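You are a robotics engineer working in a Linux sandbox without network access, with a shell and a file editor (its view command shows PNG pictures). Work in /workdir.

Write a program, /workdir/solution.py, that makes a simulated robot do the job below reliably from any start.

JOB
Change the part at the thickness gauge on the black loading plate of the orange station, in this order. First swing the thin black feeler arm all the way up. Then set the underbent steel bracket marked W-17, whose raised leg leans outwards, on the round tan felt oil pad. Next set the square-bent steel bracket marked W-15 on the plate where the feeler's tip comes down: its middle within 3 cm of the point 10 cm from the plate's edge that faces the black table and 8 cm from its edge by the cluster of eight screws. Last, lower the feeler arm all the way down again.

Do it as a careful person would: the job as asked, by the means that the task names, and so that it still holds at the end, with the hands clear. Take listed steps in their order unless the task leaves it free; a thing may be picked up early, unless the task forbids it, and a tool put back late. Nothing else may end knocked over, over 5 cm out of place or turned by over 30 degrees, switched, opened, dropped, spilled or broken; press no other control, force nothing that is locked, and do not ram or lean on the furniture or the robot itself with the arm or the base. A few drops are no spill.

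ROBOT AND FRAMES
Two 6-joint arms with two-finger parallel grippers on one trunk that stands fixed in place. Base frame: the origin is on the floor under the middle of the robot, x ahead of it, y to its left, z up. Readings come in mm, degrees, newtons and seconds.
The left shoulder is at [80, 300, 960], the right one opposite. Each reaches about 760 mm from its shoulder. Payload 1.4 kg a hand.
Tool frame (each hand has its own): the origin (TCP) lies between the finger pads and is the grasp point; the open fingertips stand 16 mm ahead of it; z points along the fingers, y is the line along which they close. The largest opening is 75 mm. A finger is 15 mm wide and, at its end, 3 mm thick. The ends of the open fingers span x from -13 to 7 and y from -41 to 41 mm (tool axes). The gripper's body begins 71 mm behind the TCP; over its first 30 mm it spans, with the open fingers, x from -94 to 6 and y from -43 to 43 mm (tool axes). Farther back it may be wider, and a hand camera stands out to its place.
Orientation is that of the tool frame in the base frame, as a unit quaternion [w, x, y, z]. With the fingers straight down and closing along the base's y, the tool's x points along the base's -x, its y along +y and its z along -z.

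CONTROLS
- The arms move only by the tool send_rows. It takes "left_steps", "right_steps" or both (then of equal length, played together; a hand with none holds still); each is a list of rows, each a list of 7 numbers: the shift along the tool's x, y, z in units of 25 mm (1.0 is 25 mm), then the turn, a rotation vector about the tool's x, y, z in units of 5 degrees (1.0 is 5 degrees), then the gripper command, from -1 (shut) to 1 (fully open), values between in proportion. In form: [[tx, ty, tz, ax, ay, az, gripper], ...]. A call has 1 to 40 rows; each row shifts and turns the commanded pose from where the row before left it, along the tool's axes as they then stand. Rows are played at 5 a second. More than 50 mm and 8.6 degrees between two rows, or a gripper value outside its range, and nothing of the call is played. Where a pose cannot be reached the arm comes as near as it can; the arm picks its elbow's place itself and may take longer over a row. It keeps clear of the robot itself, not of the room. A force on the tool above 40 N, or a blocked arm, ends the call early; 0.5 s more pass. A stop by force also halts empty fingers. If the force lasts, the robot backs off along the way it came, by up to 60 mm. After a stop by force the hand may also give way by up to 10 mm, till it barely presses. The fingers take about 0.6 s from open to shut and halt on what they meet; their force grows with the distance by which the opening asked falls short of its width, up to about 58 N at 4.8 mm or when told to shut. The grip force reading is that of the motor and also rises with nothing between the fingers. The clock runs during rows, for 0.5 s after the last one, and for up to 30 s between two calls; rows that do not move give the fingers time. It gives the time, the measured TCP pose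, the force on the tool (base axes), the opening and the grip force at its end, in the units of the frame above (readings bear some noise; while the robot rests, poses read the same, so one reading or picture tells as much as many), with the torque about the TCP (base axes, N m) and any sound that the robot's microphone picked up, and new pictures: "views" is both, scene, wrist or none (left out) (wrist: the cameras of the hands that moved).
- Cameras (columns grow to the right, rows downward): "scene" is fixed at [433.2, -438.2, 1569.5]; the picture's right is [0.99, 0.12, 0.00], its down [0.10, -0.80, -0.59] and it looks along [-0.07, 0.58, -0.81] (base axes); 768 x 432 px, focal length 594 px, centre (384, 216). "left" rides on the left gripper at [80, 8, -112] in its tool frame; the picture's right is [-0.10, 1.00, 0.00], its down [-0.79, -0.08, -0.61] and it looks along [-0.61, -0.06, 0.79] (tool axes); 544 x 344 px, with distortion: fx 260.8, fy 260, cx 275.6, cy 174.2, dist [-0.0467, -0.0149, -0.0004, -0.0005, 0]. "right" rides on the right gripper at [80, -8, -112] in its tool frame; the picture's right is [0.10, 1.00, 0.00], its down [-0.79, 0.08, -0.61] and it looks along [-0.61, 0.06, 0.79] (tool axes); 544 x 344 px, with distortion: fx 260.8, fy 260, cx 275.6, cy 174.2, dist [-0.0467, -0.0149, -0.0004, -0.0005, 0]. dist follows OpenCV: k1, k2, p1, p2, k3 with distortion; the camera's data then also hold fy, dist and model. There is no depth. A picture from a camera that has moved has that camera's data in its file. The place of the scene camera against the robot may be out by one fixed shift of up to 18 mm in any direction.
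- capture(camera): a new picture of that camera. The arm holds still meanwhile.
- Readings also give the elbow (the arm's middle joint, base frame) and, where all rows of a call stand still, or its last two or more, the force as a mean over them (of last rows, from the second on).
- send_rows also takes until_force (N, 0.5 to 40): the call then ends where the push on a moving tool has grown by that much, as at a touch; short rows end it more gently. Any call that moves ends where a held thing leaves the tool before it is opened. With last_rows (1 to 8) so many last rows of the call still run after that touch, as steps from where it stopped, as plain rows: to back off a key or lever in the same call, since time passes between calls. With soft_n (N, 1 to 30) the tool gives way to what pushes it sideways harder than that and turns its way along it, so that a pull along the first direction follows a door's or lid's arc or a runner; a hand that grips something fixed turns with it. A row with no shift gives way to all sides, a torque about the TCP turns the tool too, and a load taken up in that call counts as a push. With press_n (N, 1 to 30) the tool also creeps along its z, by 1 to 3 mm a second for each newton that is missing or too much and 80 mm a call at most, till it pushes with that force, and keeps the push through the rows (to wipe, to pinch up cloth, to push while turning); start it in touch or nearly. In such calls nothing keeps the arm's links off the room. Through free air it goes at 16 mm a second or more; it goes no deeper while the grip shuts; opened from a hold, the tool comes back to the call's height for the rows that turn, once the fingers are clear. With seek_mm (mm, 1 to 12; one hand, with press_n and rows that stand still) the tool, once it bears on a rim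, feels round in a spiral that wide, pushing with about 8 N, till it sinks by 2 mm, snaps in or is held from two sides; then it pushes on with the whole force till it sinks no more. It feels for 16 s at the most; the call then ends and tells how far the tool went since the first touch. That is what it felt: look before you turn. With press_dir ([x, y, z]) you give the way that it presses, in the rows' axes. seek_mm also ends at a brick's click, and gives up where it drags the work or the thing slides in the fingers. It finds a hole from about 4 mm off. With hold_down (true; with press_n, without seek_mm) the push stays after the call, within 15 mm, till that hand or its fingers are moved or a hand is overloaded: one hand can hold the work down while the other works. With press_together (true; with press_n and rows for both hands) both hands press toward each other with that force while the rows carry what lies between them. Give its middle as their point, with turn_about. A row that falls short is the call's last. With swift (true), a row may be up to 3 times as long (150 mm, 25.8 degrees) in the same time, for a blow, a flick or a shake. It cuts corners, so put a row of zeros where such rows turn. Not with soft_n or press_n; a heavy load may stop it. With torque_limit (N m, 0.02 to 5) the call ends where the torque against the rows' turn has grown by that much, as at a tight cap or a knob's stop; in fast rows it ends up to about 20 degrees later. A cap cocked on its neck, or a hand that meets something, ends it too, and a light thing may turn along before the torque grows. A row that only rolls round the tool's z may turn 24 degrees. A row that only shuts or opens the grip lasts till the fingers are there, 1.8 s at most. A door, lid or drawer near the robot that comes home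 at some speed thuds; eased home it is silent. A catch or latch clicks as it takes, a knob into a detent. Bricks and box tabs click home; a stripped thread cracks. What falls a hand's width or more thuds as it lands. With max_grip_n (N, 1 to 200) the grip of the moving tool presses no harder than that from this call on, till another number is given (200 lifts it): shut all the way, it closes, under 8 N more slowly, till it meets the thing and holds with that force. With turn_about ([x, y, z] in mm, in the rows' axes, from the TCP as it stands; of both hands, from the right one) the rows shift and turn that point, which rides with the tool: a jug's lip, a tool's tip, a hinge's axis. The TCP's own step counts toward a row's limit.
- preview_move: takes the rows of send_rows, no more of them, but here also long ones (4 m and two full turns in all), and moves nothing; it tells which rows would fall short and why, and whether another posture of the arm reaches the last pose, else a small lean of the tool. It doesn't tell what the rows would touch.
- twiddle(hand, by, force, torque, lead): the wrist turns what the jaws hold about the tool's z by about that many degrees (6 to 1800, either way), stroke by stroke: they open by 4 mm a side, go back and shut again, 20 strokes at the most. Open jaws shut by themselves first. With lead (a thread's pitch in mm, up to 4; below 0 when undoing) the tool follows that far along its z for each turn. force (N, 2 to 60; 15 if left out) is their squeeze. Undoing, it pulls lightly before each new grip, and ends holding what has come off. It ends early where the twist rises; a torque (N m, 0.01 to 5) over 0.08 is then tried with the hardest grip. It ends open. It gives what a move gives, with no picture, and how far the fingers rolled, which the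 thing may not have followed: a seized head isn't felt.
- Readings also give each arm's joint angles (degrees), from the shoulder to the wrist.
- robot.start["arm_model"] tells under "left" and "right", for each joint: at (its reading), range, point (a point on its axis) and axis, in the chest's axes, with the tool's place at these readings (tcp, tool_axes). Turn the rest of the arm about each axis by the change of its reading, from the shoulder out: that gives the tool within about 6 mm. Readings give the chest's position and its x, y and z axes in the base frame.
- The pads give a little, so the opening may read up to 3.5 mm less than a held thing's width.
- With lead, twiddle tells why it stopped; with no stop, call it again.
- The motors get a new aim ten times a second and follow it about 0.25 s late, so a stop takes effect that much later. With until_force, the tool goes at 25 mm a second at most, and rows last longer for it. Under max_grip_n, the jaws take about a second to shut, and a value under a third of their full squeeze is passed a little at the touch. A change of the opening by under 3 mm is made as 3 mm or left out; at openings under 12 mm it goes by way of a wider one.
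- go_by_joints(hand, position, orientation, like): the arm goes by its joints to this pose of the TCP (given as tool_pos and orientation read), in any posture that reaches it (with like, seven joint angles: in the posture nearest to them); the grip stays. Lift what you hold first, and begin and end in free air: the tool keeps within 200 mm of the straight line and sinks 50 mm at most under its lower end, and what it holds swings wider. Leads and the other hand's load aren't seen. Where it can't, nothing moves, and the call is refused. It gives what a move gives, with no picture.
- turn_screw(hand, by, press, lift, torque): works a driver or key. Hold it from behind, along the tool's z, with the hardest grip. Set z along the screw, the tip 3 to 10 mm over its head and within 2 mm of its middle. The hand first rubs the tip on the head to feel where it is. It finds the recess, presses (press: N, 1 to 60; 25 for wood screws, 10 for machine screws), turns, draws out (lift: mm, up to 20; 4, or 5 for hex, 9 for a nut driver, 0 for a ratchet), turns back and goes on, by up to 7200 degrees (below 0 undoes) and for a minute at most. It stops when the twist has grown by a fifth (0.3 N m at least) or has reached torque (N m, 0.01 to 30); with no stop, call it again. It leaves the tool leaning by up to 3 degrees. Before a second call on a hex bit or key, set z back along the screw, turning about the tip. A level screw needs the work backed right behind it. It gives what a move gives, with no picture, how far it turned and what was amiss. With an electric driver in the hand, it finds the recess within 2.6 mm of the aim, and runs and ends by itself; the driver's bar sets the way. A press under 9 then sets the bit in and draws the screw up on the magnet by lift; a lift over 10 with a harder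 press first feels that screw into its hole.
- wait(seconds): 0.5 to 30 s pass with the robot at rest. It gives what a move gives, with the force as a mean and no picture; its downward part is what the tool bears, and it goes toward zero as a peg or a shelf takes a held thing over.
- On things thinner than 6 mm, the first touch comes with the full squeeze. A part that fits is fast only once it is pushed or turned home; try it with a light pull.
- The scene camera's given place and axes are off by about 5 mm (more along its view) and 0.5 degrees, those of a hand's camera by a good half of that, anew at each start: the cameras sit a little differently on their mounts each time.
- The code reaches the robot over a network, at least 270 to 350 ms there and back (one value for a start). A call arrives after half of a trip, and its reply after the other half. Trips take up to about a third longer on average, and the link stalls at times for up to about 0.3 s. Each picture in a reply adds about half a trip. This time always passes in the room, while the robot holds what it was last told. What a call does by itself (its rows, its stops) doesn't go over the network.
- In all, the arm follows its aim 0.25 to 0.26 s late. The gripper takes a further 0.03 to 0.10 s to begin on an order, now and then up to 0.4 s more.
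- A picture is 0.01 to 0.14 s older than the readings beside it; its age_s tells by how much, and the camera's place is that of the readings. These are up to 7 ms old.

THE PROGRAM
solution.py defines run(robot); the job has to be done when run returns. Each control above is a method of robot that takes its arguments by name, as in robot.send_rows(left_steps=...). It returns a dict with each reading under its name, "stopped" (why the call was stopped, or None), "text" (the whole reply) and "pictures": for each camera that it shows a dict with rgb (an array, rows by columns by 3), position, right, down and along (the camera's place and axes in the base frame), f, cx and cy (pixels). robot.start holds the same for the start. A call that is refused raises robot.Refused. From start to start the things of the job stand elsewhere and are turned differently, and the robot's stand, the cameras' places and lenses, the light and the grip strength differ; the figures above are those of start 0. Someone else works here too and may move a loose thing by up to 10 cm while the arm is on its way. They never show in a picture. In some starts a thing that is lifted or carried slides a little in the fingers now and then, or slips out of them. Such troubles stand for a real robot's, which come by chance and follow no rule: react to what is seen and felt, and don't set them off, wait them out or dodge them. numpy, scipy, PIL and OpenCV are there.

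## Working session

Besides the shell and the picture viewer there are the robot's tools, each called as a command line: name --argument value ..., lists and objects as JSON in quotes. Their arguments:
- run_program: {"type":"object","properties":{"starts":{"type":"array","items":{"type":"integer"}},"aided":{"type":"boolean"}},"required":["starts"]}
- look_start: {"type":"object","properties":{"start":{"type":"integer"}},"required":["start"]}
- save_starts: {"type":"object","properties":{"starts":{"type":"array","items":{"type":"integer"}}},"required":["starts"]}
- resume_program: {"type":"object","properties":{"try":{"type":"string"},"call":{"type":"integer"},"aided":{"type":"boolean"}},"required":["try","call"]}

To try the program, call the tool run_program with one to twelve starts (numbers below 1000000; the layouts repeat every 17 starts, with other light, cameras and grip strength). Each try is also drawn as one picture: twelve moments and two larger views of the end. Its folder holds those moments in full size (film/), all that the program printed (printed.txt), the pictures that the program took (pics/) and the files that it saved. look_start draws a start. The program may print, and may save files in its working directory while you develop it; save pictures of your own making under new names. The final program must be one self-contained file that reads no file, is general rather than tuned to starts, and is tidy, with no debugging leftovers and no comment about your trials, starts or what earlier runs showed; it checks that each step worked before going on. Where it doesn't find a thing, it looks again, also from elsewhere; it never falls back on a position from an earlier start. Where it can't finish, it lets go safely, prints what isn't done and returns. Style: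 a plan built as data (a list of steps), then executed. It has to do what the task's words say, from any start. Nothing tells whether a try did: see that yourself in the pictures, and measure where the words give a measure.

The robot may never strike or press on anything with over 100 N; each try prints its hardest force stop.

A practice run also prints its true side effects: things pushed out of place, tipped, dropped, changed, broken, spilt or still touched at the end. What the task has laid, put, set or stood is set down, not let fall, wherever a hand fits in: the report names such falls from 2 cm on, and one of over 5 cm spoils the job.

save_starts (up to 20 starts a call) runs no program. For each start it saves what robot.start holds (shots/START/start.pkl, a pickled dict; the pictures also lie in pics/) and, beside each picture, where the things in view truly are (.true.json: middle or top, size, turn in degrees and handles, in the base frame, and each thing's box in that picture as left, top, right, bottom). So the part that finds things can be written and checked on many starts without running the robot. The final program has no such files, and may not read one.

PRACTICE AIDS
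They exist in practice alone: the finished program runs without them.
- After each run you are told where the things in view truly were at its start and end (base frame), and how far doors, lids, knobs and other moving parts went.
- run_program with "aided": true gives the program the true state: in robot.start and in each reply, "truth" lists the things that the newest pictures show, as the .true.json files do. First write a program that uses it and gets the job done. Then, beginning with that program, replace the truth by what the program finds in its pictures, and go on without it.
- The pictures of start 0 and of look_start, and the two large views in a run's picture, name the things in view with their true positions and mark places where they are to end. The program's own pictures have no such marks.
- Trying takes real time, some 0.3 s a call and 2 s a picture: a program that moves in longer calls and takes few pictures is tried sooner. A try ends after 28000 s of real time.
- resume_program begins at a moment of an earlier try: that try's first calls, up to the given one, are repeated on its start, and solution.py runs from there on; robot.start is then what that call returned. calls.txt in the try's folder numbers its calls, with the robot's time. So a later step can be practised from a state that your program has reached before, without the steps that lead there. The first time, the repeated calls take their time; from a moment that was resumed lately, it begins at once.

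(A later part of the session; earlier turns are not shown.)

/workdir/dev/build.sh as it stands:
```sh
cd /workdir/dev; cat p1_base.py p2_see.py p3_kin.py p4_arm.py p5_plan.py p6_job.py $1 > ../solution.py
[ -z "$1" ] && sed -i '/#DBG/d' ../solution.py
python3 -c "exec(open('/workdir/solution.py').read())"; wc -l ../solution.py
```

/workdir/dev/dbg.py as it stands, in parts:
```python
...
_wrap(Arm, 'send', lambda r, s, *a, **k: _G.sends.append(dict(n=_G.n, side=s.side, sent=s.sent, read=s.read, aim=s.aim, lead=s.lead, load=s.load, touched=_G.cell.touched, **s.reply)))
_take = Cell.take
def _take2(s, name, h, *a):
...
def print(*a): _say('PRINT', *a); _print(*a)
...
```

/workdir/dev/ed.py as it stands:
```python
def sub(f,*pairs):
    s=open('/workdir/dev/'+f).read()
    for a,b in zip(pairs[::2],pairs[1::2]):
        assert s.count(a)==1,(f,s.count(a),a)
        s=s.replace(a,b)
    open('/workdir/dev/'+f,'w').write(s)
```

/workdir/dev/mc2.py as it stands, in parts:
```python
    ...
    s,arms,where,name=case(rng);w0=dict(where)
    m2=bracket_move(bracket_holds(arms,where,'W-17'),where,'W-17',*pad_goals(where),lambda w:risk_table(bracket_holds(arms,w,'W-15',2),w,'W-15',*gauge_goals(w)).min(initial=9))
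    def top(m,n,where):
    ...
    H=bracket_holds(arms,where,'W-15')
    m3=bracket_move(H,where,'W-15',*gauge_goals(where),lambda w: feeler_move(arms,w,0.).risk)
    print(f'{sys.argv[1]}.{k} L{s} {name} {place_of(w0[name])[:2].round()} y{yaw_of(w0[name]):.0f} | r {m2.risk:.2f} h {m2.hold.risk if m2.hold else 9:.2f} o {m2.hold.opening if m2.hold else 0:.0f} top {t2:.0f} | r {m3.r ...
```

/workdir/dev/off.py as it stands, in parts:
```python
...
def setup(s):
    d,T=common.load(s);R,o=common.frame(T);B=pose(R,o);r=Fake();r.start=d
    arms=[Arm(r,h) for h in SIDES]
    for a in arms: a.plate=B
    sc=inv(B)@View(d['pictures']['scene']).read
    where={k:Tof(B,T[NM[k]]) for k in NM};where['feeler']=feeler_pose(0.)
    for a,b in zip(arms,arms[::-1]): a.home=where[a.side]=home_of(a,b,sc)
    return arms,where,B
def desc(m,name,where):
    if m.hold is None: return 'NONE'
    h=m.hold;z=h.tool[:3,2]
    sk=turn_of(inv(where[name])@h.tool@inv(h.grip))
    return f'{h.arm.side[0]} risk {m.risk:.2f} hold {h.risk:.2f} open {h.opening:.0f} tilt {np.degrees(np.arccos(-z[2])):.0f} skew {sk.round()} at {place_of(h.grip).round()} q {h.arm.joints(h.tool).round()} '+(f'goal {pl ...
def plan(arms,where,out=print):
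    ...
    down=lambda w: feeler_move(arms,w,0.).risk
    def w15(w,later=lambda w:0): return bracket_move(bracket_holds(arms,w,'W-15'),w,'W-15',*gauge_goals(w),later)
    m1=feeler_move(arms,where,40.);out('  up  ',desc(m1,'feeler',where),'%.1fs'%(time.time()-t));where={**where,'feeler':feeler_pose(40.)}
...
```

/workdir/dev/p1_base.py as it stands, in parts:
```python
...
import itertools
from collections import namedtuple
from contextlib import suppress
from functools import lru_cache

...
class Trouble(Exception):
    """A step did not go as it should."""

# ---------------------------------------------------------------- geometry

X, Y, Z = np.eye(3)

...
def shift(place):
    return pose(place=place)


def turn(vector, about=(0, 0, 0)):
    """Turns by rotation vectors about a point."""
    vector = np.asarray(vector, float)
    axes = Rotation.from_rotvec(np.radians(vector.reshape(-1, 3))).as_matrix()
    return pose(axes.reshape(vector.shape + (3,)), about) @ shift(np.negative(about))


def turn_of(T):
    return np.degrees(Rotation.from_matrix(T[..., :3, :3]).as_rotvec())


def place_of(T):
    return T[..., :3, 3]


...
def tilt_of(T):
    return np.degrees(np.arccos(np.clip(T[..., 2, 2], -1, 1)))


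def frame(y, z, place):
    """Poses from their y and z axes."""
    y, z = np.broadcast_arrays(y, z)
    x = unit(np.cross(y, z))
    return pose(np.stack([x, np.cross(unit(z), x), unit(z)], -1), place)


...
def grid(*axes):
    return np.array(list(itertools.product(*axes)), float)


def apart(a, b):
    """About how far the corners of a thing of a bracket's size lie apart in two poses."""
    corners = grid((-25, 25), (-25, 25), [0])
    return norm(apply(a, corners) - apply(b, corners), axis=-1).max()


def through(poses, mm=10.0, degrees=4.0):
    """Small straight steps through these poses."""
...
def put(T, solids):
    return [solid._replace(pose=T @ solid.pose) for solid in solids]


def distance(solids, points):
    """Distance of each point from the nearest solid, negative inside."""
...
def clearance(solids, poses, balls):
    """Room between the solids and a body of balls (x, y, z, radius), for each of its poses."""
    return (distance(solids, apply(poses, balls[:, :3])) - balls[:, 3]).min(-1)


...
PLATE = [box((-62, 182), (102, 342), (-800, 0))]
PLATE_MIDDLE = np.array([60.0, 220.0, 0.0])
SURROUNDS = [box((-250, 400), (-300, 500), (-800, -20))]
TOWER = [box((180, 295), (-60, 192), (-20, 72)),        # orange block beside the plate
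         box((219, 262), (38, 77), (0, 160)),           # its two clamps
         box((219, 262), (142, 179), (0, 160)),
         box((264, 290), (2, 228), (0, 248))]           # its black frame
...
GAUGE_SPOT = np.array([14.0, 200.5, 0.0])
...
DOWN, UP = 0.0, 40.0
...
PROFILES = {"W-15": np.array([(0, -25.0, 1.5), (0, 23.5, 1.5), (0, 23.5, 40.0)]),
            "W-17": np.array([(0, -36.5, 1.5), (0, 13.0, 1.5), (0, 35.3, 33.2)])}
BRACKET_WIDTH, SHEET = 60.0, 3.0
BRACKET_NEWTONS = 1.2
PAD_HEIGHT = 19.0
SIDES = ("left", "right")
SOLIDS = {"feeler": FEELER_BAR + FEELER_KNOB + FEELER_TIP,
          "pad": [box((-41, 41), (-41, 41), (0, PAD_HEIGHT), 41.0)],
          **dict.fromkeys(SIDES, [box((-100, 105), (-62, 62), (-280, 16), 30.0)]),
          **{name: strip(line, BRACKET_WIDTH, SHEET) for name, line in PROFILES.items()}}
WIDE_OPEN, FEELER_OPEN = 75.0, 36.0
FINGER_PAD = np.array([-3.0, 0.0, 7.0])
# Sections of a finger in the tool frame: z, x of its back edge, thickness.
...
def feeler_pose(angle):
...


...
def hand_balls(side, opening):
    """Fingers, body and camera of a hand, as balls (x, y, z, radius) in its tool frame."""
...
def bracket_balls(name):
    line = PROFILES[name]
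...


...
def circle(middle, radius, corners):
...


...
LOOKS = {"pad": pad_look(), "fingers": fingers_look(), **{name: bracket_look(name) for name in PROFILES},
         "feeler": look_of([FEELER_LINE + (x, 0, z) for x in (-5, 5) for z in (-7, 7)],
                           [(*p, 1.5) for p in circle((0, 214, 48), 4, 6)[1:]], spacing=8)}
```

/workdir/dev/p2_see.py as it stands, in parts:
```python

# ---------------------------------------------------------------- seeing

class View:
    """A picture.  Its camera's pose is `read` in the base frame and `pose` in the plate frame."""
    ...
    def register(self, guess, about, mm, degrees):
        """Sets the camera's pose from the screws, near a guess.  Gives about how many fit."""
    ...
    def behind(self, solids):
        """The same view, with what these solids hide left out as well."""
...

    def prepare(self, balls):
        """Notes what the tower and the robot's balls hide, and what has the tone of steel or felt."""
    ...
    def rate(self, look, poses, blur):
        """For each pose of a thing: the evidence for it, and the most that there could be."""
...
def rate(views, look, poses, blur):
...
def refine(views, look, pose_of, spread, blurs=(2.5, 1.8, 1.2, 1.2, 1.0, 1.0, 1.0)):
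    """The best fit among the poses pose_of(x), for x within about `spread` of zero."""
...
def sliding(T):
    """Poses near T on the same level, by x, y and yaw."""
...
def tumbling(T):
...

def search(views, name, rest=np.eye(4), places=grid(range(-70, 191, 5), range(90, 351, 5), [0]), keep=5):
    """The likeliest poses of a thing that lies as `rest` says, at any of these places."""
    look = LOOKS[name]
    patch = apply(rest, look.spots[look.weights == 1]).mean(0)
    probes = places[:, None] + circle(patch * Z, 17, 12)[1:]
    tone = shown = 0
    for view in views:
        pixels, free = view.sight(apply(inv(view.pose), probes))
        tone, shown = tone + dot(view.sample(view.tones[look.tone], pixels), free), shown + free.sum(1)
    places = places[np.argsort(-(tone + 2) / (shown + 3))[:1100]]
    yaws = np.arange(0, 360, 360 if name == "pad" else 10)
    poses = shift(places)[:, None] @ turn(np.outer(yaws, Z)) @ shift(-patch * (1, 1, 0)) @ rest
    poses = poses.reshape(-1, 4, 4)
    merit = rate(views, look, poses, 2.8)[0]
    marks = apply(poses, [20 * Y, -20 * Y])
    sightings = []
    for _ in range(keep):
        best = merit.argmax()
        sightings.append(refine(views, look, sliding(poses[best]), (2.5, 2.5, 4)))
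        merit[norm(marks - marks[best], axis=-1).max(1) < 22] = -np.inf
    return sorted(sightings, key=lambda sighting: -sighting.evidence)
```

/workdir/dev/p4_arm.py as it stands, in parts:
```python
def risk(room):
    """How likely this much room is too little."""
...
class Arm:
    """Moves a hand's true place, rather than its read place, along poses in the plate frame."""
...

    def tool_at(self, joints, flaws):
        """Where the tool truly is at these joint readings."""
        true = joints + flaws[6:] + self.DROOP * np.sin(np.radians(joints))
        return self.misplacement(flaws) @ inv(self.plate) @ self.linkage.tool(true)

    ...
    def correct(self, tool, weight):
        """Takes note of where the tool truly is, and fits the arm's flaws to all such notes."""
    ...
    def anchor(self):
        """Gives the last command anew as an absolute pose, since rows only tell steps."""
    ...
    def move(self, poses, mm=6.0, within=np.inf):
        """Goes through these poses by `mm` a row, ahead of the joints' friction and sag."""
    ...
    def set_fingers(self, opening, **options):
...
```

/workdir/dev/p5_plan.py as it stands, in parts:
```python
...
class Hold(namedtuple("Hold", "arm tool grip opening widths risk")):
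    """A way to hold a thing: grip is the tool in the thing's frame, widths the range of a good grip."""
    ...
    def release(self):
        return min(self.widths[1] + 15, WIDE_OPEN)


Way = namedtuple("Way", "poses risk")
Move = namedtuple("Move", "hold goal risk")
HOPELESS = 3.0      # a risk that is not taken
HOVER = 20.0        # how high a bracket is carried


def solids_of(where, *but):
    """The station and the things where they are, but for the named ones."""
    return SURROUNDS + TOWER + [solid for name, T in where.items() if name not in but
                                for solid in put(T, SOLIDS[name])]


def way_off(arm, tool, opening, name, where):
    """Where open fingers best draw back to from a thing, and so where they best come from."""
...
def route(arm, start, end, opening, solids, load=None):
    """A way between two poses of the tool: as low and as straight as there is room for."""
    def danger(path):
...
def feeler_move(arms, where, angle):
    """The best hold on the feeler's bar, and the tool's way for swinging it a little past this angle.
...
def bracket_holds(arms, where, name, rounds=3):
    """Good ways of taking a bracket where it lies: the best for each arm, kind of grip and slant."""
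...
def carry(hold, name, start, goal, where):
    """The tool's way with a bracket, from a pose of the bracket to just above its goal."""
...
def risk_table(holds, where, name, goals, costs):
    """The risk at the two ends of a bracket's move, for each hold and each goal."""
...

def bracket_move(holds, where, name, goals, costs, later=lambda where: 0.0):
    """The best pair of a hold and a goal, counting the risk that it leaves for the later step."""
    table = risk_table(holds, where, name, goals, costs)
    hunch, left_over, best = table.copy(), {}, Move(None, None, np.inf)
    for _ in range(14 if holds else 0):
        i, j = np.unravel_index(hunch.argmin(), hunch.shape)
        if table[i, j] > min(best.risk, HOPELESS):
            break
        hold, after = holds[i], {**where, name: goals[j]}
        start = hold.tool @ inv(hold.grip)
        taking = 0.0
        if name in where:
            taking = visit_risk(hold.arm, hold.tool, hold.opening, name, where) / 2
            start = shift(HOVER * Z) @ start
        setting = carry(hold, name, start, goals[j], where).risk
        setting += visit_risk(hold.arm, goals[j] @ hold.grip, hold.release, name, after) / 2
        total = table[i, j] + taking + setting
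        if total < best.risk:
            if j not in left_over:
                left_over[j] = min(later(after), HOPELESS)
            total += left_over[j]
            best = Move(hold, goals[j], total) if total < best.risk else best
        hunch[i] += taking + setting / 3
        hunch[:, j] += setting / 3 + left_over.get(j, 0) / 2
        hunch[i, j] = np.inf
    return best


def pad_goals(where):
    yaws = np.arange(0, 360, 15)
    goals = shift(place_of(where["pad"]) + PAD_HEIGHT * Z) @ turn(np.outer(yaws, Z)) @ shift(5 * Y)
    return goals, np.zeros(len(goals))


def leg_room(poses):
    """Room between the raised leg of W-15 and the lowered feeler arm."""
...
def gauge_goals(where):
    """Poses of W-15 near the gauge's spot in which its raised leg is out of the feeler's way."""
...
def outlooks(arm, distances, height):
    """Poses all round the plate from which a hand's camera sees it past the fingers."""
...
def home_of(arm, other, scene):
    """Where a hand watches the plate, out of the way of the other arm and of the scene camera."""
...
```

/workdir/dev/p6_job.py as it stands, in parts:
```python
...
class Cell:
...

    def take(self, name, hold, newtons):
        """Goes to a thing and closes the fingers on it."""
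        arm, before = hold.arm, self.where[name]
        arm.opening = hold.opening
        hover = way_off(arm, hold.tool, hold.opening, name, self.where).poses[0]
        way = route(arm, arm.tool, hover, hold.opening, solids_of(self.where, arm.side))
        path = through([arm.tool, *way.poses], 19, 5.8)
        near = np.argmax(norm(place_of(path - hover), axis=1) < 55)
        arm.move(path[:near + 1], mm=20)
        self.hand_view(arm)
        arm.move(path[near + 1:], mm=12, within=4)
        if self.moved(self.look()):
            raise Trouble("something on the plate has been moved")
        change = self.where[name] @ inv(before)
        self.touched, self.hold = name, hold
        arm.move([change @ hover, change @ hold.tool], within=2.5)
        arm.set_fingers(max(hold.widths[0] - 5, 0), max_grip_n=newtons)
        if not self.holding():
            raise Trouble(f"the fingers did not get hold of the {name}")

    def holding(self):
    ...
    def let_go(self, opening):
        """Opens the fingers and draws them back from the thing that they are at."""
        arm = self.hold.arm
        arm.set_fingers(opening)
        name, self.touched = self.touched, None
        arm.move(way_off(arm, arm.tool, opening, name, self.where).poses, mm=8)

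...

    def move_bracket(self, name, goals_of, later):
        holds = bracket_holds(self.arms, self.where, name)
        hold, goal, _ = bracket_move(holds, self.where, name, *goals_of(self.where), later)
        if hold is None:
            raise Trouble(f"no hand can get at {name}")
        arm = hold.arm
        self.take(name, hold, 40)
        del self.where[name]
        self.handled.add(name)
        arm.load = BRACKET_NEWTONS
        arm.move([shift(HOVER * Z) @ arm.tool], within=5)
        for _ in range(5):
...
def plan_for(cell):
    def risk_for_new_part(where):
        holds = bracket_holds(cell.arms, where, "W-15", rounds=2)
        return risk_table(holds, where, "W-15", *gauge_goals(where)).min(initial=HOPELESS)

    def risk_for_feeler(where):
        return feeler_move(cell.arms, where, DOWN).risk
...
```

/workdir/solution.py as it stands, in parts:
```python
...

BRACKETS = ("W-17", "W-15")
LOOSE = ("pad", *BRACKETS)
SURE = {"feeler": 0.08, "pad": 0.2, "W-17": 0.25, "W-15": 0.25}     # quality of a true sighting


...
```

```bash
cd /workdir/dev; cat > /tmp/e.py <<'E'
from ed import sub
sub('p5_plan.py','''def pad_goals(where):''','''def slide_move(arms, where, name, later):
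    """The best way of drawing a bracket out of a tight spot, with shut fingers that bear on its foot."""
    bearing, tilt = grid(range(0, 360, 15), range(-50, 51, 10)).T
    grips = (shift(PROFILES[name][0] + (0, 22, SHEET / 2)) @ turn(np.outer(bearing, Z))
             @ turn(np.outer(tilt, Y)) @ frame(Y, -Z, 0 * X) @ shift(-FINGER_TIP))
    costs = 0.05 * (tilt / 50) ** 2 + risk(clearance(SOLIDS[name][1:], grips, hand_balls("left", 0)))
    best = Move(None, None, np.inf)
    for offset in circle(0, 50, 12)[1:]:
        path = shift(np.linspace(0, offset, 6)) @ where[name]
        on_plate = -distance(PLATE, place_of(path[-1]) - 100 * Z)
        total = risk(on_plate - 20) + risk(clearance(solids_of(where, name), path[1:], bracket_balls(name)).min())
        if total < 0.3:
            total += later({**where, name: path[-1]})
            for arm in arms:
                tools = path @ grips[:, None]
                risks = costs + arm.danger(shift(5 * Z) @ tools, 0, solids_of(where, name, arm.side)).max(1)
                i = risks.argmin()
                if total + risks[i] < best.risk:
                    best = Move(Hold(arm, tools[i, 0], grips[i], 0, (0, 0), risks[i]), path[-1], total + risks[i])
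    return best


def pad_goals(where):''')
sub('p1_base.py','FINGER_PAD = np.array([-3.0, 0.0, 7.0])','FINGER_PAD, FINGER_TIP = np.array([(-3.0, 0.0, 7.0), (1.0, 0.0, 17.0)])')
sub('p6_job.py','''    def take(self, name, hold, newtons):
        """Goes to a thing and closes the fingers on it."""
''','''    def reach(self, name, hold):
        """Brings the fingers to a thing, after a last look from close by."""
''','''within=2.5)
        arm.set_fingers(max(''','''within=2.5)

    def take(self, name, hold, newtons):
        self.reach(name, hold)
        hold.arm.set_fingers(max(''','''    def move_bracket(self, name, goals_of, later):
        holds = bracket_holds(self.arms, self.where, name)
        hold, goal, _ = bracket_move(holds, self.where, name, *goals_of(self.where), later)
''','''    def slide(self, name, hold, goal):
        self.reach(name, hold)
        hold.arm.load = -5.0
        hold.arm.move([hold.arm.tool])
        hold.arm.move([goal @ hold.grip], mm=3)
        self.where[name] = goal
        self.let_go(hold.opening)

    def move_bracket(self, name, goals_of, later):
        holds = bracket_holds(self.arms, self.where, name)
        hold, goal, total = bracket_move(holds, self.where, name, *goals_of(self.where), later)
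        if hold is None or hold.risk > TIGHT:
            slide = slide_move(self.arms, self.where, name, partial(outlook, self.arms, name, goals_of))
            if slide.risk < 0.7 * outlook(self.arms, name, goals_of, self.where):
                return self.slide(name, slide.hold, slide.goal)
''','''        arm = self.hold.arm
        arm.set_fingers(opening)
''','''        arm = self.hold.arm
        arm.load = 0.0
        arm.set_fingers(opening)
''','''    def risk_for_new_part(where):
        holds = bracket_holds(cell.arms, where, "W-15", rounds=2)
        return risk_table(holds, where, "W-15", *gauge_goals(where)).min(initial=HOPELESS)

''','''    risk_for_new_part = partial(outlook, cell.arms, "W-15", gauge_goals)

''')
sub('p5_plan.py','''def bracket_move(holds''','''def outlook(arms, name, goals_of, where):
    """A quick guess at the risk of moving a bracket."""
    holds = bracket_holds(arms, where, name, rounds=2)
    return risk_table(holds, where, name, *goals_of(where)).min(initial=HOPELESS)


def bracket_move(holds''','''HOVER = 20.0''','''TIGHT = 0.45        # a hold this risky is worth avoiding
HOVER = 20.0''')
sub('p1_base.py','import lru_cache','import lru_cache, partial')
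for f in ('p5_plan.py','p6_job.py'):
    s=open(f).read();import re;open(f,'w').write(re.sub(r'\boutlook\b','rough_risk',s))
s=open('dbg.py').read();open('dbg.py','w').write(s.replace('Cell.take','Cell.reach'))
E
PYTHONPATH=. python3 /tmp/e.py; bash build.sh dbg.py; python3 - <<'E'
exec(open('off.py').read().split("if __name")[0])
for s in (14,1):
    arms,where,B=setup(s);where['feeler']=feeler_pose(40.);where['W-17']=pad_goals(where)[0][-1]
    t=time.time();m=slide_move(arms,where,'W-15',partial(rough_risk,arms,'W-15',gauge_goals));print(desc(m,'W-15',where),time.time()-t,rough_risk(arms,'W-15',gauge_goals,where))
E
```

```text
1415 ../solution.py
r risk 0.17 hold 0.09 open 0 tilt 40 skew [ 0. -0. -0.] at [ -5. -12.  17.] q [28. 68. 29. 43.  1. -2.] goal [100. 162.] -75 0.42237091064453125 1.3281278440684776
l risk 0.12 hold 0.07 open 0 tilt 40 skew [ 0. -0.  0.] at [ -7. -10.  17.] q [-27.  61.  41.  40.  16. -19.] goal [ 84. 198.] -92 0.7557873725891113 0.3529011897183464
```

run_program --starts '[65,99]' --aided true

```text
start 65: the program ran to its end; ended at 265 s after 131 calls; force stops 0; side effects: none; picture: runs/010_start65/film.png
truly, at the start (base frame, mm): thickness feeler arm middle [547.0, -112.0, 808.0], turned to -0.0 degrees (shut 0.0, open 40.0); underbent steel bracket middle [429.0, 33.0, 817.0], turned -98.0 degrees; felt oil pad middle [549.0, 105.0, 809.0], turned 45.0 degrees; steel angle bracket middle [632.0, 6.0, 820.0], turned -30.0 degrees; thickness feeler spot top [470.0, -11.0, 800.0], turned 45.0 degrees; thin steel cover plate middle [732.0, -378.0, 761.0], turned 41.0 degrees; third sensor pin middle [508.0, -652.0, 767.0], slid to -0.0 (shut 0.0, open 0.0); wide jaw gripper middle [158.0, 627.0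, 735.0], turned 45.0 degrees
truly, at the end (base frame, mm): thickness feeler arm middle [548.0, -112.0, 810.0], turned to 0.5 degrees (shut 0.0, open 40.0); underbent steel bracket middle [551.0, 109.0, 836.0], turned -14.0 degrees; felt oil pad middle [549.0, 105.0, 809.0], turned 45.0 degrees; steel angle bracket middle [496.0, -38.0, 820.0], turned -14.0 degrees; thickness feeler spot top [470.0, -11.0, 800.0], turned 45.0 degrees
truly, parts that move: thickness feeler arm turns from 0 (shut) to 40 (open) degrees: -0 at the start, -0 to 40 on the way, 0.5 at the end; third sensor pin slides from 0 (shut) to 0 (open) mm: -0 at the start, -0 to -0 on the way, -0 at the end
Step: swing the feeler arm all the way up
Step: set W-17 on the oil pad
Trouble: something on the plate has been moved
Step: set W-17 on the oil pad
Step: set W-15 under the feeler
Step: set W-15 under the feeler
Step: lower the feeler arm all the way
The job is done.

start 99: the program ran to its end; ended at 246 s after 122 calls; force stops 0; side effects: none; picture: runs/010_start99/film.png
truly, at the start (base frame, mm): thickness feeler arm middle [547.0, -112.0, 808.0], turned to -0.0 degrees (shut 0.0, open 40.0); underbent steel bracket middle [429.0, 33.0, 817.0], turned -98.0 degrees; felt oil pad middle [549.0, 105.0, 809.0], turned 45.0 degrees; steel angle bracket middle [632.0, 6.0, 820.0], turned -30.0 degrees; thickness feeler spot top [470.0, -11.0, 800.0], turned 45.0 degrees; thin steel cover plate middle [732.0, -378.0, 761.0], turned 41.0 degrees; third sensor pin middle [508.0, -652.0, 767.0], slid to -0.0 (shut 0.0, open 0.0)
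truly, at the end (base frame, mm): thickness feeler arm middle [548.0, -112.0, 810.0], turned to 0.5 degrees (shut 0.0, open 40.0); underbent steel bracket middle [553.0, 109.0, 836.0], turned -30.0 degrees; felt oil pad middle [549.0, 105.0, 809.0], turned 45.0 degrees; steel angle bracket middle [498.0, -35.0, 820.0], turned -5.0 degrees; thickness feeler spot top [470.0, -11.0, 800.0], turned 45.0 degrees
truly, parts that move: thickness feeler arm turns from 0 (shut) to 40 (open) degrees: -0 at the start, -0 to 40 on the way, 0.5 at the end; third sensor pin slides from 0 (shut) to 0 (open) mm: -0 at the start, -0 to -0 on the way, -0 at the end
Step: swing the feeler arm all the way up
Step: set W-17 on the oil pad
Step: set W-15 under the feeler
Step: set W-15 under the feeler
Step: lower the feeler arm all the way
The job is done.
```

```bash
cd /workdir/dev; cat > w15.sh <<'E'
# w15.sh run pattern-from pattern-to
sed -n "/$2/,/$3/p" /workdir/runs/$1/trace.txt | grep -v "go_b\|moved\|fix " | grep -B1 "true\|TAKE\|Trouble" | sed -E 's/ +/ /g; s/\[ /[/g; s/ t[0-9]+\.[0-9] F/ F/; s/send //; s/LOCATE.*(W-17)/LOC/; s/ q\[[^]]*\]//' | cut -c1-170 | grep -v '^--' | head -${4:-40}
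E
for s in 65 99; do echo == $s; bash w15.sh 010_start$s "TAKE W-15" "lower the" 17; done
```

```text
== 65
TAKE W-15 right risk 0.09 open 0 tilt 40 skew [0 0 -0] at [-5 -12 17] cpu 34
 #80 r n2 F[8.1, 3.8, 1.5] w0.0 g38.8 
 move r to [130 139 17] miss [3.5 -0.9 3 ] [-0.4 -0.8 0.2] [true [144 136] z0 y-75 t0]
 #81 r n2 F[2.9, 1.6, 5.7] w0.0 g38.2 
 move r to [133 138 20] miss [-0.4 0.3 -1.6] [-0 0 0.1] [true [144 136] z0 y-75 t0]
 #82 r n19 F[6.8, 1.7, 3.4] w0.0 g38.8 
 move r to [87 164 17] miss [7.7 -6.7 1.5] [-1.2 -2.4 -0.3] [true [117 149] z0 y-77 t0]
 move r to [-267 348 276] miss [-0.9 -0.4 -0.2] [-0 -0.4 0 ] 
 #89 LOC [160 267 19] y-60 t0 q0.36/217 [true [158 267] z19 y-59 t0] | W-15 [116 150 0] y-77 t0 q0.46/210 [true [117 149] z0 y-77 t0] |
PRINT Step: set W-15 under the feeler
TAKE W-15 left risk 0.10 open 24 tilt 49 skew [-2 0 5] at [-8 24 32] cpu 41
 #96 l n12 F[-4.8, 2.4, 1.0] w25.1 g0.1 
 move l to [138 162 32] miss [-0.8 0.7 0.7] [0.2 0.2 0.1] [true [117 149] z0 y-77 t0]
 #98 l n5 F[-0.8, 0.9, -2.3] w1.6 g49.8 
 move l to [138 161 54] miss [0.1 0 -4.4] [0.1 0.1 0 ] [true [117 147] z15 y-72 t2]
 in hand W-15 [116 147 16] y-74 t2 [true [117 147] z15 y-72 t2] slid [2.9 -0.6 0.3] [0.7 -1.1 1.3] q0.62
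 #103 l n2 F[2.3, -1.4, -3.4] w1.2 g49.7 
== 99
TAKE W-15 right risk 0.09 open 0 tilt 40 skew [-0 -0 0] at [-7 -10 17] cpu 26
 #71 r n2 F[6.1, 2.8, 2.9] w0.0 g15.1 
 move r to [131 141 17] miss [4 -1.5 2.7] [-0.3 -1.2 -0.2] [true [146 136] z0 y-75 t0]
 #72 r n2 F[2.4, 3.0, 6.2] w0.0 g15.8 
 move r to [135 139 19] miss [0.4 -0.5 -1.5] [-0 -0.3 -0.1] [true [146 135] z0 y-75 t0]
 #73 r n20 F[4.2, 0.1, 1.8] w0.0 g15.6 
 move r to [88 166 17] miss [7.1 -6 1.7] [-0.9 -2 -0.3] [true [114 149] z0 y-76 t0]
 move r to [-215 228 264] miss [-0 -0.3 1.1] [0.1 -0.3 0 ] 
 #80 LOC [161 267 19] y-74 t0 q0.43/207 [true [160 266] z19 y-75 t0] | W-15 [113 148 0] y-77 t0 q0.47/217 [true [114 149] z0 y-76 t0] |
PRINT Step: set W-15 under the feeler
TAKE W-15 left risk 0.07 open 32 tilt 43 skew [2 -0 11] at [-12 24 26] cpu 34
 #87 l n12 F[-5.4, 3.2, 1.1] w32.4 g0.1 
 move l to [134 166 26] miss [-0.1 -0.4 1.8] [-0.1 -0.1 0.1] [true [114 149] z0 y-76 t0]
 #90 l n2 F[6.6, -4.4, -1.7] w1.6 g49.7 
 move l to [134 162 49] miss [-0.2 -1.1 0.8] [-0.3 -0 -0.2] [true [115 143] z20 y-66 t1]
 in hand W-15 [115 142 21] y-66 t2 [true [115 143] z20 y-66 t1] slid [4.5 -2.4 -0.2] [0.4 -0.4 0 ] q0.60
 #94 l n16 F[4.0, -2.6, -1.0] w1.6 g50.0 
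```

```bash
cd /workdir/dev; cp p6_job.py p6_prev.txt; cat > p6_job.py <<'E'


# ---------------------------------------------------------------- the robot at the station

SURE = {"feeler": 0.08, "pad": 0.2, "W-17": 0.25, "W-15": 0.25}     # least quality of a true sighting


def feeler_sighting(views):
    angles = np.arange(DOWN - 2, UP + 3)
    best = angles[rate(views, LOOKS["feeler"], feeler_pose(angles), 2.0)[0].argmax()]
    return refine(views, LOOKS["feeler"], lambda x: feeler_pose(best + x[:, 0]), [1])


def sighting(views, name, where):
    """A loose thing near where it is thought to lie, leaving out what the other things hide."""
    others = things_of(where, name, "pad", *SIDES)
    return refine([view.behind(others) for view in views if view.exact],
                  LOOKS[name], sliding(where[name]), (1.5, 1.5, 2))


def bracket_sightings(views, name, pad):
    """Where a bracket may be: on the plate, on the pad, or askew."""
    round_pad = place_of(pad) + grid(range(-44, 45, 4), range(-44, 45, 4), [0])
    level = search(views, name, OVER_PLATE, keep=5) + search(views, name, round_pad, PAD_HEIGHT)
    level.sort(key=lambda seen: -seen.evidence)
    askew = [refine(views, LOOKS[name], tumbling(seen.pose), (3, 3, 5, 8, 8, 4)) for seen in level[:2]]
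    return level + [seen._replace(evidence=0.85 * seen.evidence)
                    for seen in askew if tilt_of(seen.pose) > 7]


def joint_evidence(seen):
    """The evidence for sightings of the brackets by name; two cannot be in one place."""
    for (first, a), (second, b) in itertools.combinations(seen.items(), 2):
        gap = clearance(put(a.pose, SOLIDS[first]), b.pose, bracket_balls(second))
        if gap < 0 and norm(place_of(a.pose - b.pose)) < 46:
            return -np.inf
    return sum(one.evidence for one in seen.values())


class Cell:
    """The robot, and what it knows of where things are."""

    def __init__(self, robot):
        self.robot = robot
        self.arms = [Arm(robot, side) for side in SIDES]
        self.scene = None                   # the scene camera's pose
        self.where = {}                     # poses by name; a thing in the air is left out
        self.touched = self.hold = None     # the thing that fingers are at, and how
        self.lifts, self.slides = Counter(), Counter()
        self.alarm = {name: 0.8 * SURE[name] for name in LOOSE}

    def view(self, camera):
        return View(self.robot.capture(camera=camera)["pictures"][camera])

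    def find_station(self):
        """Finds the plate, and sends the hands to where they watch it."""
        for arm in self.arms:
            arm.move([shift(115 * Z) @ arm.tool], mm=25)
        views = [View(self.robot.start["pictures"]["scene"])]
        for swing in (15, 15, -50, 0):
            count, plate = max(map(find_plate, views), key=lambda found: found[0])
            if count > 8:
                break
            for arm in self.arms:
                root = arm.linkage.root
                arm.move([turn(swing * np.sign(root[1]) * Z, root) @ arm.tool], mm=25)
            views = [self.view(camera) for camera in ("scene", *SIDES)]
        else:
            raise Trouble("the loading plate is not to be seen")
        guess = inv(plate) @ views[0].read
        self.scene = views[0].pose if views[0].register(guess, place_of(guess), 15, 1) > 5 else guess
        for arm in self.arms:
            arm.plate = plate
        for arm, other in zip(self.arms, self.arms[::-1]):
            views = [View(self.robot.start["pictures"][arm.side]), self.view(arm.side)]
            arm.home = self.where[arm.side] = home_of(arm, other, self.scene)
            self.go_home(arm)
            arm.find_fingers([*views, self.view(arm.side)])

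    def go_home(self, arm):
        way = route(arm, arm.tool, arm.home, arm.opening, solids_of(self.where, arm.side))
        arm.move(way.poses, mm=20)
        arm.anchor()

    def hand_view(self, arm):
        """A picture from a hand, which also corrects where the hand is taken to be."""
        view, guess = self.view(arm.side), arm.tool @ arm.camera
        mm, degrees, needed = (4, 0.8, 2.3) if arm.fixes else (15, 4, 5)
        screws = view.register(guess, place_of(arm.tool), mm, degrees)
        if screws > needed:
            arm.correct(view.pose @ inv(arm.camera), min(screws / 10, 1.0))
        else:
            view.pose, view.exact = guess, False
        return view

    def look(self):
        """Pictures from all cameras."""
        views = [*map(self.hand_view, self.arms), self.view("scene")]
        views[-1].pose = self.scene
        balls = np.concatenate([np.c_[arm.balls(arm.tool, arm.width)] for arm in self.arms])
        for view in views:
            view.prepare(balls)
        return views

    def locate(self, views, strictness, held=None):
        """Notes where feeler, pad and brackets are, if all are seen well.  Gives those that are not."""
        brackets = [name for name in BRACKETS if name != held]
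        views = [view for view in views if view.exact]
        seen = {"feeler": feeler_sighting(views), "pad": search(views, "pad", OVER_PLATE)[0]}
        past_feeler = [view.behind(put(seen["feeler"].pose, SOLIDS["feeler"])) for view in views]
        choices = [bracket_sightings(past_feeler, name, seen["pad"].pose) for name in brackets]
        seen.update(max((dict(zip(brackets, choice)) for choice in itertools.product(*choices)),
                        key=joint_evidence))
        where = {name: seen[name].pose for name in seen}
        seen.update({name: sighting(views, name, where) for name in ("pad", *brackets)})
        unsure = [name for name in seen if seen[name].quality < strictness * SURE[name]]
        if not unsure:
            self.where.update({name: seen[name].pose for name in seen})
        self.seen = seen  #DBG
        return unsure

    def survey(self):
        """Finds all things, with the hands at home; what is unsure is looked at from elsewhere too."""
        views = self.look()
        for arm, strictness in zip(self.arms, (1.0, 0.8)):
            if not self.locate(views, strictness):
                return
            way = way_to_second_look(arm, self.where)
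            if way.risk < TIGHT:
                arm.move(way.poses, mm=20)
                views += self.look()
                self.go_home(arm)
        unsure = self.locate(views, 0.5)
        if unsure:
            raise Trouble("not found: " + ", ".join(unsure))

    def moved(self, views, where):
        """Sharpens where the loose things lie.  Tells whether one is no longer there."""
        for name in [name for name in LOOSE if name in self.where]:
            seen = sighting(views, name, where)
            if seen.evidence < self.alarm[name] * seen.possible - 3:
                self.alarm[name] *= 0.6     # lest a thing that shows poorly raise alarm after alarm
                return True
            if seen.quality > SURE[name] and seen.possible > 40:
                self.where[name] = seen.pose
        return False

    def reach(self, name, hold):
        """Brings the fingers to a thing, after a last look from close by."""
        arm, before = hold.arm, self.where[name]
        arm.opening = hold.opening
        hover = way_off(arm, hold.tool, hold.opening, name, self.where).poses[0]
        way = route(arm, arm.tool, hover, hold.opening, solids_of(self.where, arm.side))
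        path = through([arm.tool, *way.poses], 19, 5.8)
        near = np.argmax(norm(place_of(path - hover), axis=1) < 55)
        arm.move(path[:near + 1], mm=20)
        self.hand_view(arm)
        arm.move(path[near + 1:], mm=12, within=4)
        if self.moved(self.look(), self.where):
            raise Trouble("something on the plate has been moved")
        change = self.where[name] @ inv(before)
        self.touched, self.hold = name, hold
        arm.move([change @ hover, change @ hold.tool], within=2.5)

    def take(self, name, hold, newtons):
        self.reach(name, hold)
        hold.arm.set_fingers(max(hold.widths[0] - 5, 0), max_grip_n=newtons)
        if not hold.is_closed():
            raise Trouble(f"the fingers did not get hold of the {name}")

    def let_go(self, opening):
        """Opens the fingers and draws them back from the thing that they are at."""
        arm = self.hold.arm
        arm.load = 0.0
        arm.set_fingers(opening)
        name, self.touched = self.touched, None
        arm.move(way_off(arm, arm.tool, opening, name, self.where).poses, mm=8)

    def stand_back(self):
        """Brings the hands home.  What is still held is first lowered onto whatever lies under it."""
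        name, hold = self.touched, self.hold
        if name and name not in self.where:
            lower = shift(-np.outer(range(200), Z)) @ hold.arm.tool @ inv(hold.grip)
            room = clearance(solids_of(self.where, hold.arm.side) + PLATE, lower, bracket_balls(name))
            self.where[name], hold.arm.load = lower[np.argmax(room < 0)], 0.0
            if hold.is_closed():
                hold.arm.move([self.where[name] @ hold.grip], mm=4)
        if name:
            self.let_go(hold.opening)
        for arm in self.arms:
            if apart(arm.tool, arm.home) > 40:
                self.go_home(arm)

    def swing_feeler(self, angle):
        hold, way, _ = feeler_move(self.arms, self.where, angle)
        if hold is None:
            raise Trouble("no hand can get at the feeler arm")
        self.take("feeler", hold, newtons=13)
        try:
            hold.arm.move(way, mm=8)
        finally:
            poses = feeler_pose(np.linspace(DOWN, UP, 41))
            gaps = norm(place_of(poses @ hold.grip - hold.arm.tool), axis=1)
            self.where["feeler"] = poses[gaps.argmin()]
        self.let_go(hold.opening)

    def move_bracket(self, name, goals_of, later):
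        """Sets a bracket on one of its goals; from a tight spot it is only drawn out for now."""
        move = bracket_move(bracket_holds(self.arms, self.where, name), self.where, name, goals_of, later)
        if (move.hold is None or move.hold.risk > TIGHT) and self.slides[name] < 2:
            slide = slide_move(self.arms, self.where, name, goals_of)
            if slide.risk < 0.7 * rough_risk(self.arms, self.where, name, goals_of):
                return self.slide(name, slide.hold, slide.goal)
        if move.hold is None:
            raise Trouble(f"no hand can get at {name}")
        self.lift(name, move.hold)
        self.set_down(name, self.bring_over(name, move.goal, goals_of, later))

    def slide(self, name, hold, goal):
        self.reach(name, hold)
        self.slides[name] += 1
        hold.arm.load = -SLIDING_NEWTONS
        hold.arm.move([shift(-4 * Z) @ hold.arm.tool])
        hold.arm.move([shift(-4 * Z) @ goal @ hold.grip], mm=3)
        self.where[name] = goal
        self.let_go(hold.opening)

    def lift(self, name, hold):
        self.take(name, hold, newtons=40)
        self.lifts[name] += 1
        del self.where[name]
        hold.arm.load = BRACKET_NEWTONS
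        hold.arm.move([shift(HOVER * Z) @ hold.arm.tool], within=5)

    def in_hand(self, name, views):
        """The held bracket's pose; it may have slid or turned between the fingers."""
        if not self.hold.is_closed():
            raise Trouble(f"{name} has slipped out of the fingers")
        tool, things = self.hold.arm.tool, things_of(self.where, *SIDES)
        seen = refine([view.behind(things) for view in views], LOOKS[name],
                      lambda x: tool @ shift(x[:, :3]) @ turn(x[:, 3:]) @ inv(self.hold.grip),
                      (5, 1.5, 5, 2.5, 8, 2.5), (3, 2.5, 2, 1.5, 1.2, 1.2, 1, 1, 1))
        grip = inv(seen.pose) @ tool if seen.quality > SURE[name] else self.hold.grip
        self.hold = self.hold._replace(tool=tool, grip=grip, risk=0.0)
        return tool @ inv(grip)

    def bring_over(self, name, goal, goals_of, later):
        """Carries the held bracket until it is seen just above a goal.  Gives that goal."""
        planned = self.hold
        for tolerance in (12, 12, 15, 18, 20):
            views = self.look()
            held = self.in_hand(name, views)
            moved = self.moved(views, {**self.where, name: held})
            if moved and self.locate([view.behind(put(held, SOLIDS[name])) for view in views], 0.8, name):
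                raise Trouble("something on the plate is no longer to be seen")
            if moved or apart(inv(planned.grip), inv(self.hold.grip)) > 6:
                planned, goal, _ = bracket_move([self.hold], self.where, name, goals_of, later)
            if goal is None:
                break
            if apart(held, shift(HOVER * Z) @ goal) < tolerance:
                return goal
            self.hold.arm.move(carry(self.hold, name, held, goal, self.where).poses, mm=10, within=4)
        raise Trouble(f"{name} cannot be brought to its place")

    def set_down(self, name, goal):
        arm, tool = self.hold.arm, goal @ self.hold.grip
        arm.move([shift(9 * Z) @ tool, shift(4 * Z) @ tool], mm=4, within=2.5)
        arm.load = 0.0
        arm.move([shift(-2 * Z) @ tool], mm=3)
        self.where[name] = goal
        self.let_go(self.hold.release)


# ---------------------------------------------------------------- the job

def stands_at(cell, name, place, mm):
    """Whether the robot has brought this bracket to stand level so near this place."""
    offset = place_of(cell.where[name]) - place
    level = abs(offset[2]) < 6 and tilt_of(cell.where[name]) < 7
    return cell.lifts[name] > 0 and level and norm(offset) < mm


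def on_pad(cell):
    return stands_at(cell, "W-17", place_of(cell.where["pad"]) + PAD_HEIGHT * Z, 20)


def at_gauge(cell):
    return stands_at(cell, "W-15", GAUGE_SPOT, 24) and leg_room(cell.where["W-15"]) > 1


def feeler_up(cell):
    return turn_of(cell.where["feeler"])[0] > UP - 2.5 or (on_pad(cell) and at_gauge(cell))


def feeler_down(cell):
    return turn_of(cell.where["feeler"])[0] < DOWN + 2 and on_pad(cell) and at_gauge(cell)


Step = namedtuple("Step", "words action arguments done")
MOST_ATTEMPTS = 8       # at one step


def plan_for(cell):
    def risk_for_new_part(where):
        return rough_risk(cell.arms, where, "W-15", gauge_goals)

    def risk_for_feeler(where):
        return feeler_move(cell.arms, where, DOWN).risk

    return [
        Step("swing the feeler arm all the way up", cell.swing_feeler, [UP], feeler_up),
        Step("set W-17 on the oil pad", cell.move_bracket, ["W-17", pad_goals, risk_for_new_part], on_pad),
        Step("set W-15 at the gauge", cell.move_bracket, ["W-15", gauge_goals, risk_for_feeler], at_gauge),
        Step("lower the feeler arm all the way", cell.swing_feeler, [DOWN], feeler_down),
    ]


def run(robot):
    """Takes the first step that isn't done, then stands back and looks, until all are done."""
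    def attempt(action, *arguments, times=1):
        for _ in range(times):
            try:
                action(*arguments)
                return True
            except (Trouble, robot.Refused) as trouble:
                print("Trouble:", trouble)
        return False

    cell = Cell(robot)
    plan = undone = plan_for(cell)
    attempts = Counter()
    ready = attempt(cell.find_station)
    while ready and attempt(cell.stand_back, times=4) and attempt(cell.survey, times=2):
        undone = [step for step in plan if not step.done(cell)]
        if not undone or attempts[undone[0].words] == MOST_ATTEMPTS:
            break
        step = undone[0]
        attempts[step.words] += 1
        print("Step:", step.words)
        attempt(step.action, *step.arguments)
    print("Not done: " + "; ".join(step.words for step in undone) if undone else "The job is done.")
E
cat > /tmp/e.py <<'E'
from ed import sub
sub('p1_base.py','from collections import namedtuple','from collections import Counter, namedtuple','lru_cache, partial','lru_cache',
'BRACKET_NEWTONS = 1.2\n','BRACKET_NEWTONS = 1.2       # its weight\nSLIDING_NEWTONS = 5.0       # a push under which it follows the fingertips over the plate\n',
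'SIDES = ("left", "right")\n','BRACKETS = ("W-17", "W-15")\nLOOSE = ("pad", *BRACKETS)\nSIDES = ("left", "right")\n',
'''(-280, 16), 30.0)]),''','''(-280, 16), 30.0)]),      # a resting hand''',
'PLATE_MIDDLE = np.array([60.0, 220.0, 0.0])\n','PLATE_MIDDLE = np.array([60.0, 220.0, 0.0])\nOVER_PLATE = grid(range(-75, 196, 5), range(80, 361, 5), [0])\n')
sub('p2_see.py','''def search(views, name, rest=np.eye(4), places=grid(range(-70, 191, 5), range(90, 351, 5), [0]), keep=5):
    """The likeliest poses of a thing that lies as `rest` says, at any of these places."""
    look = LOOKS[name]
''','''def search(views, name, places, height=0.0, keep=2):
    """The likeliest poses of a thing that stands level, this high above any of these places."""
    look, rest = LOOKS[name], shift(height * Z)
''','\n# ---------------------------------------------------------------- seeing','\n\n# ---------------------------------------------------------------- seeing')
sub('p3_kin.py','\n# ------','\n\n# ------')
sub('p4_arm.py','''    def tool_at(self''','''    def find_fingers(self, views):
        """Corrects the camera's pose on the hand by where its pictures show the open fingers."""
        for view in views:
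            view.pose = self.camera
        fingers = refine(views, LOOKS["fingers"], shift, (2.5, 2.5, 2.5), (2, 1.5, 1, 0.7, 0.5, 0.5))
        self.camera = inv(fingers.pose) @ self.camera

    def tool_at(self''')
sub('p5_plan.py','''def solids_of(where, *but):
    """The station and the things where they are, but for the named ones."""
    return SURROUNDS + TOWER + [solid for name, T in where.items() if name not in but
                                for solid in put(T, SOLIDS[name])]
''','''def things_of(where, *but):
    """The solids of the things where they are, but for the named ones."""
    return [solid for name, T in where.items() if name not in but for solid in put(T, SOLIDS[name])]


def solids_of(where, *but):
    return SURROUNDS + TOWER + things_of(where, *but)
''','TIGHT = 0.45 ','TIGHT = 0.28 ','# a hold this risky is worth avoiding','# a risk that is worth a detour',
'def rough_risk(arms, name, goals_of, where):','def rough_risk(arms, where, name, goals_of):',
'''def bracket_move(holds, where, name, goals, costs, later=lambda where: 0.0):
    """The best pair of a hold and a goal, counting the risk that it leaves for the later step."""
''','''def bracket_move(holds, where, name, goals_of, later):
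    """The best pair of a hold and a goal, counting the risk that it leaves for the later step."""
    goals, costs = goals_of(where)
''')
s=open('p5_plan.py').read()
a=s.index('def slide_move');b=s.index('def pad_goals')
s=s[:a]+'''def slide_move(arms, where, name, goals_of):
    """The best way of drawing a bracket out of a tight spot, with shut fingers that bear on its foot."""
    bearing, tilt = grid(range(0, 360, 15), range(-50, 51, 10)).T
    grips = (shift(PROFILES[name][0] + (0, 22, 7)) @ turn(np.outer(bearing, Z)) @ turn(np.outer(tilt, Y))
             @ frame(Y, -Z, 0 * X) @ shift(-FINGER_TIP))
    costs = 0.05 * (tilt / 50) ** 2 + risk(clearance(SOLIDS[name][1:], grips, hand_balls("left", 0)))
    best = NO_MOVE
    for offset in circle(0, 50, 12)[1:]:
        path = shift(np.linspace(0, offset, 6)) @ where[name]
        inside_edge = -distance(PLATE, place_of(path[-1]) - 100 * Z)
        total = risk(inside_edge - 20)
        total += risk(clearance(solids_of(where, name), path[1:], bracket_balls(name)).min())
        if total > TIGHT:
            continue
        total += rough_risk(arms, {**where, name: path[-2]}, name, goals_of)    # it trails the fingers
        tools = path @ grips[:, None]
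        for arm in arms:
            risks = total + costs + arm.danger(tools, 0, solids_of(where, name, arm.side)).max(1)
            i = risks.argmin()
            if risks[i] < best.risk:
                best = Move(Hold(arm, tools[i, 0], grips[i], 0, (0, 0), risks[i]), path[-1], risks[i])
    return best


'''+s[b:]+'''

def way_to_second_look(arm, where):
    """The way to another place than its home, and a nearer one, from which a hand sees the plate."""
    solids = solids_of(where, arm.side)
    tools = np.array([T for T in outlooks(arm, range(150, 560, 70), 330) if apart(T, arm.home) > 70])
    costs = arm.danger(tools, arm.opening, solids) + norm(place_of(tools) - PLATE_MIDDLE, axis=1) / 500
    return route(arm, arm.tool, tools[costs.argmin()], arm.opening, solids)
'''
s=s.replace('Move(None, None, np.inf)','NO_MOVE').replace('HOPELESS = 3.0','NO_MOVE = Move(None, None, np.inf)\nHOPELESS = 3.0')
s=s.replace('''WIDE_OPEN)


Way =''','''WIDE_OPEN)

    def is_closed(self):
        """Whether the fingers squeeze, and are as far apart as the thing keeps them."""
        return self.arm.opening < self.widths[0] < self.arm.width < self.widths[1]


Way =''')
open('p5_plan.py','w').write(s)
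for f in ('off.py','mc.py','mc2.py'):
    s=open(f).read()
    s=s.replace("'W-17',*pad_goals(where),","'W-17',pad_goals,").replace("*gauge_goals(w),later","gauge_goals,later").replace("*gauge_goals(where),lambda","gauge_goals,lambda")
    open(f,'w').write(s)
E
PYTHONPATH=. python3 /tmp/e.py; bash build.sh; awk 'length>108{print FILENAME": "FNR": "length}' p[1-6]*.py; python3 -m pyflakes ../solution.py 2>&1 | head; bash build.sh dbg.py; python3 t14.py 009_start65 | cut -c1-170; python3 off.py 3 | cut -c1-100
```

```text
1375 ../solution.py
p4_arm.py: 92: 110
p5_plan.py: 99: 110
p5_plan.py: 152: 109
python3.13: No module named pyflakes
1453 ../solution.py
009_start65 | 13 | F -0.7 q0.22 f0.06 | pad 0.8 q0.79 | W-17 0.5 e127 q0.57 f70/0.32@90 | W-15 0.7 e106 q0.47 f43/0.19@56
009_start65 | 29 | F -0.1 q0.36 f0.08 | pad 0.8 q0.81 | W-17 0.4 e127 q0.56 f69/0.31@90 | W-15 0.5 e111 q0.50 f43/0.23@72
009_start65 | 56 | F -0.1 q0.33 f-0.04 | pad 0.4 q0.49 | W-17 0.7 e87 q0.40 f19/0.09@26 | W-15 0.7 e110 q0.49 f68/0.30@10
009_start65 | 71 | F -0.2 q0.31 f-0.05 | pad 0.4 q0.50 | W-17 0.9 e80 q0.37 f67/0.31@4 | W-15 1.6 e83 q0.47 f26/0.12@72
009_start65 | 98 | F -0.1 q0.33 f-0.01 | pad 0.4 q0.49 | W-17 0.6 e76 q0.35 f14/0.06@91 | W-15 1.0 e119 q0.56 f46/0.22@73
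009_start65 | 114 | F -0.5 q0.15 f0.08 | pad 0.2 q0.46 | W-17 0.9 e81 q0.38 f18/0.08@90 | W-15 1.3 e89 q0.54 f47/0.28@75
3 [ 285.  158. 1064.] [-32. -17.  88.  78.  -2.   3.] [ 315. -183. 1064.] [ 21. -12.  85.  80.  12. 
  up   r risk 0.14 hold 0.11 open 36 tilt 41 skew [-0. -0. -0.] at [  0. 174.  30.] q [ 30.  32.  94
  W17  l risk 0.55 hold 0.09 open 24 tilt 46 skew [ 1. -0. -2.] at [ 4. 33. 29.] q [-39.  19. 121.  
  W15  l risk 0.58 hold 0.32 open 40 tilt 50 skew [12. -0. 17.] at [ 3. 24. 30.] q [-29.  57.  52.  
  down r risk 0.14 hold 0.11 open 36 tilt 26 skew [ 0. -0. -0.] at [  0. 174.  30.] q [ 9. 48. 42. 7
```

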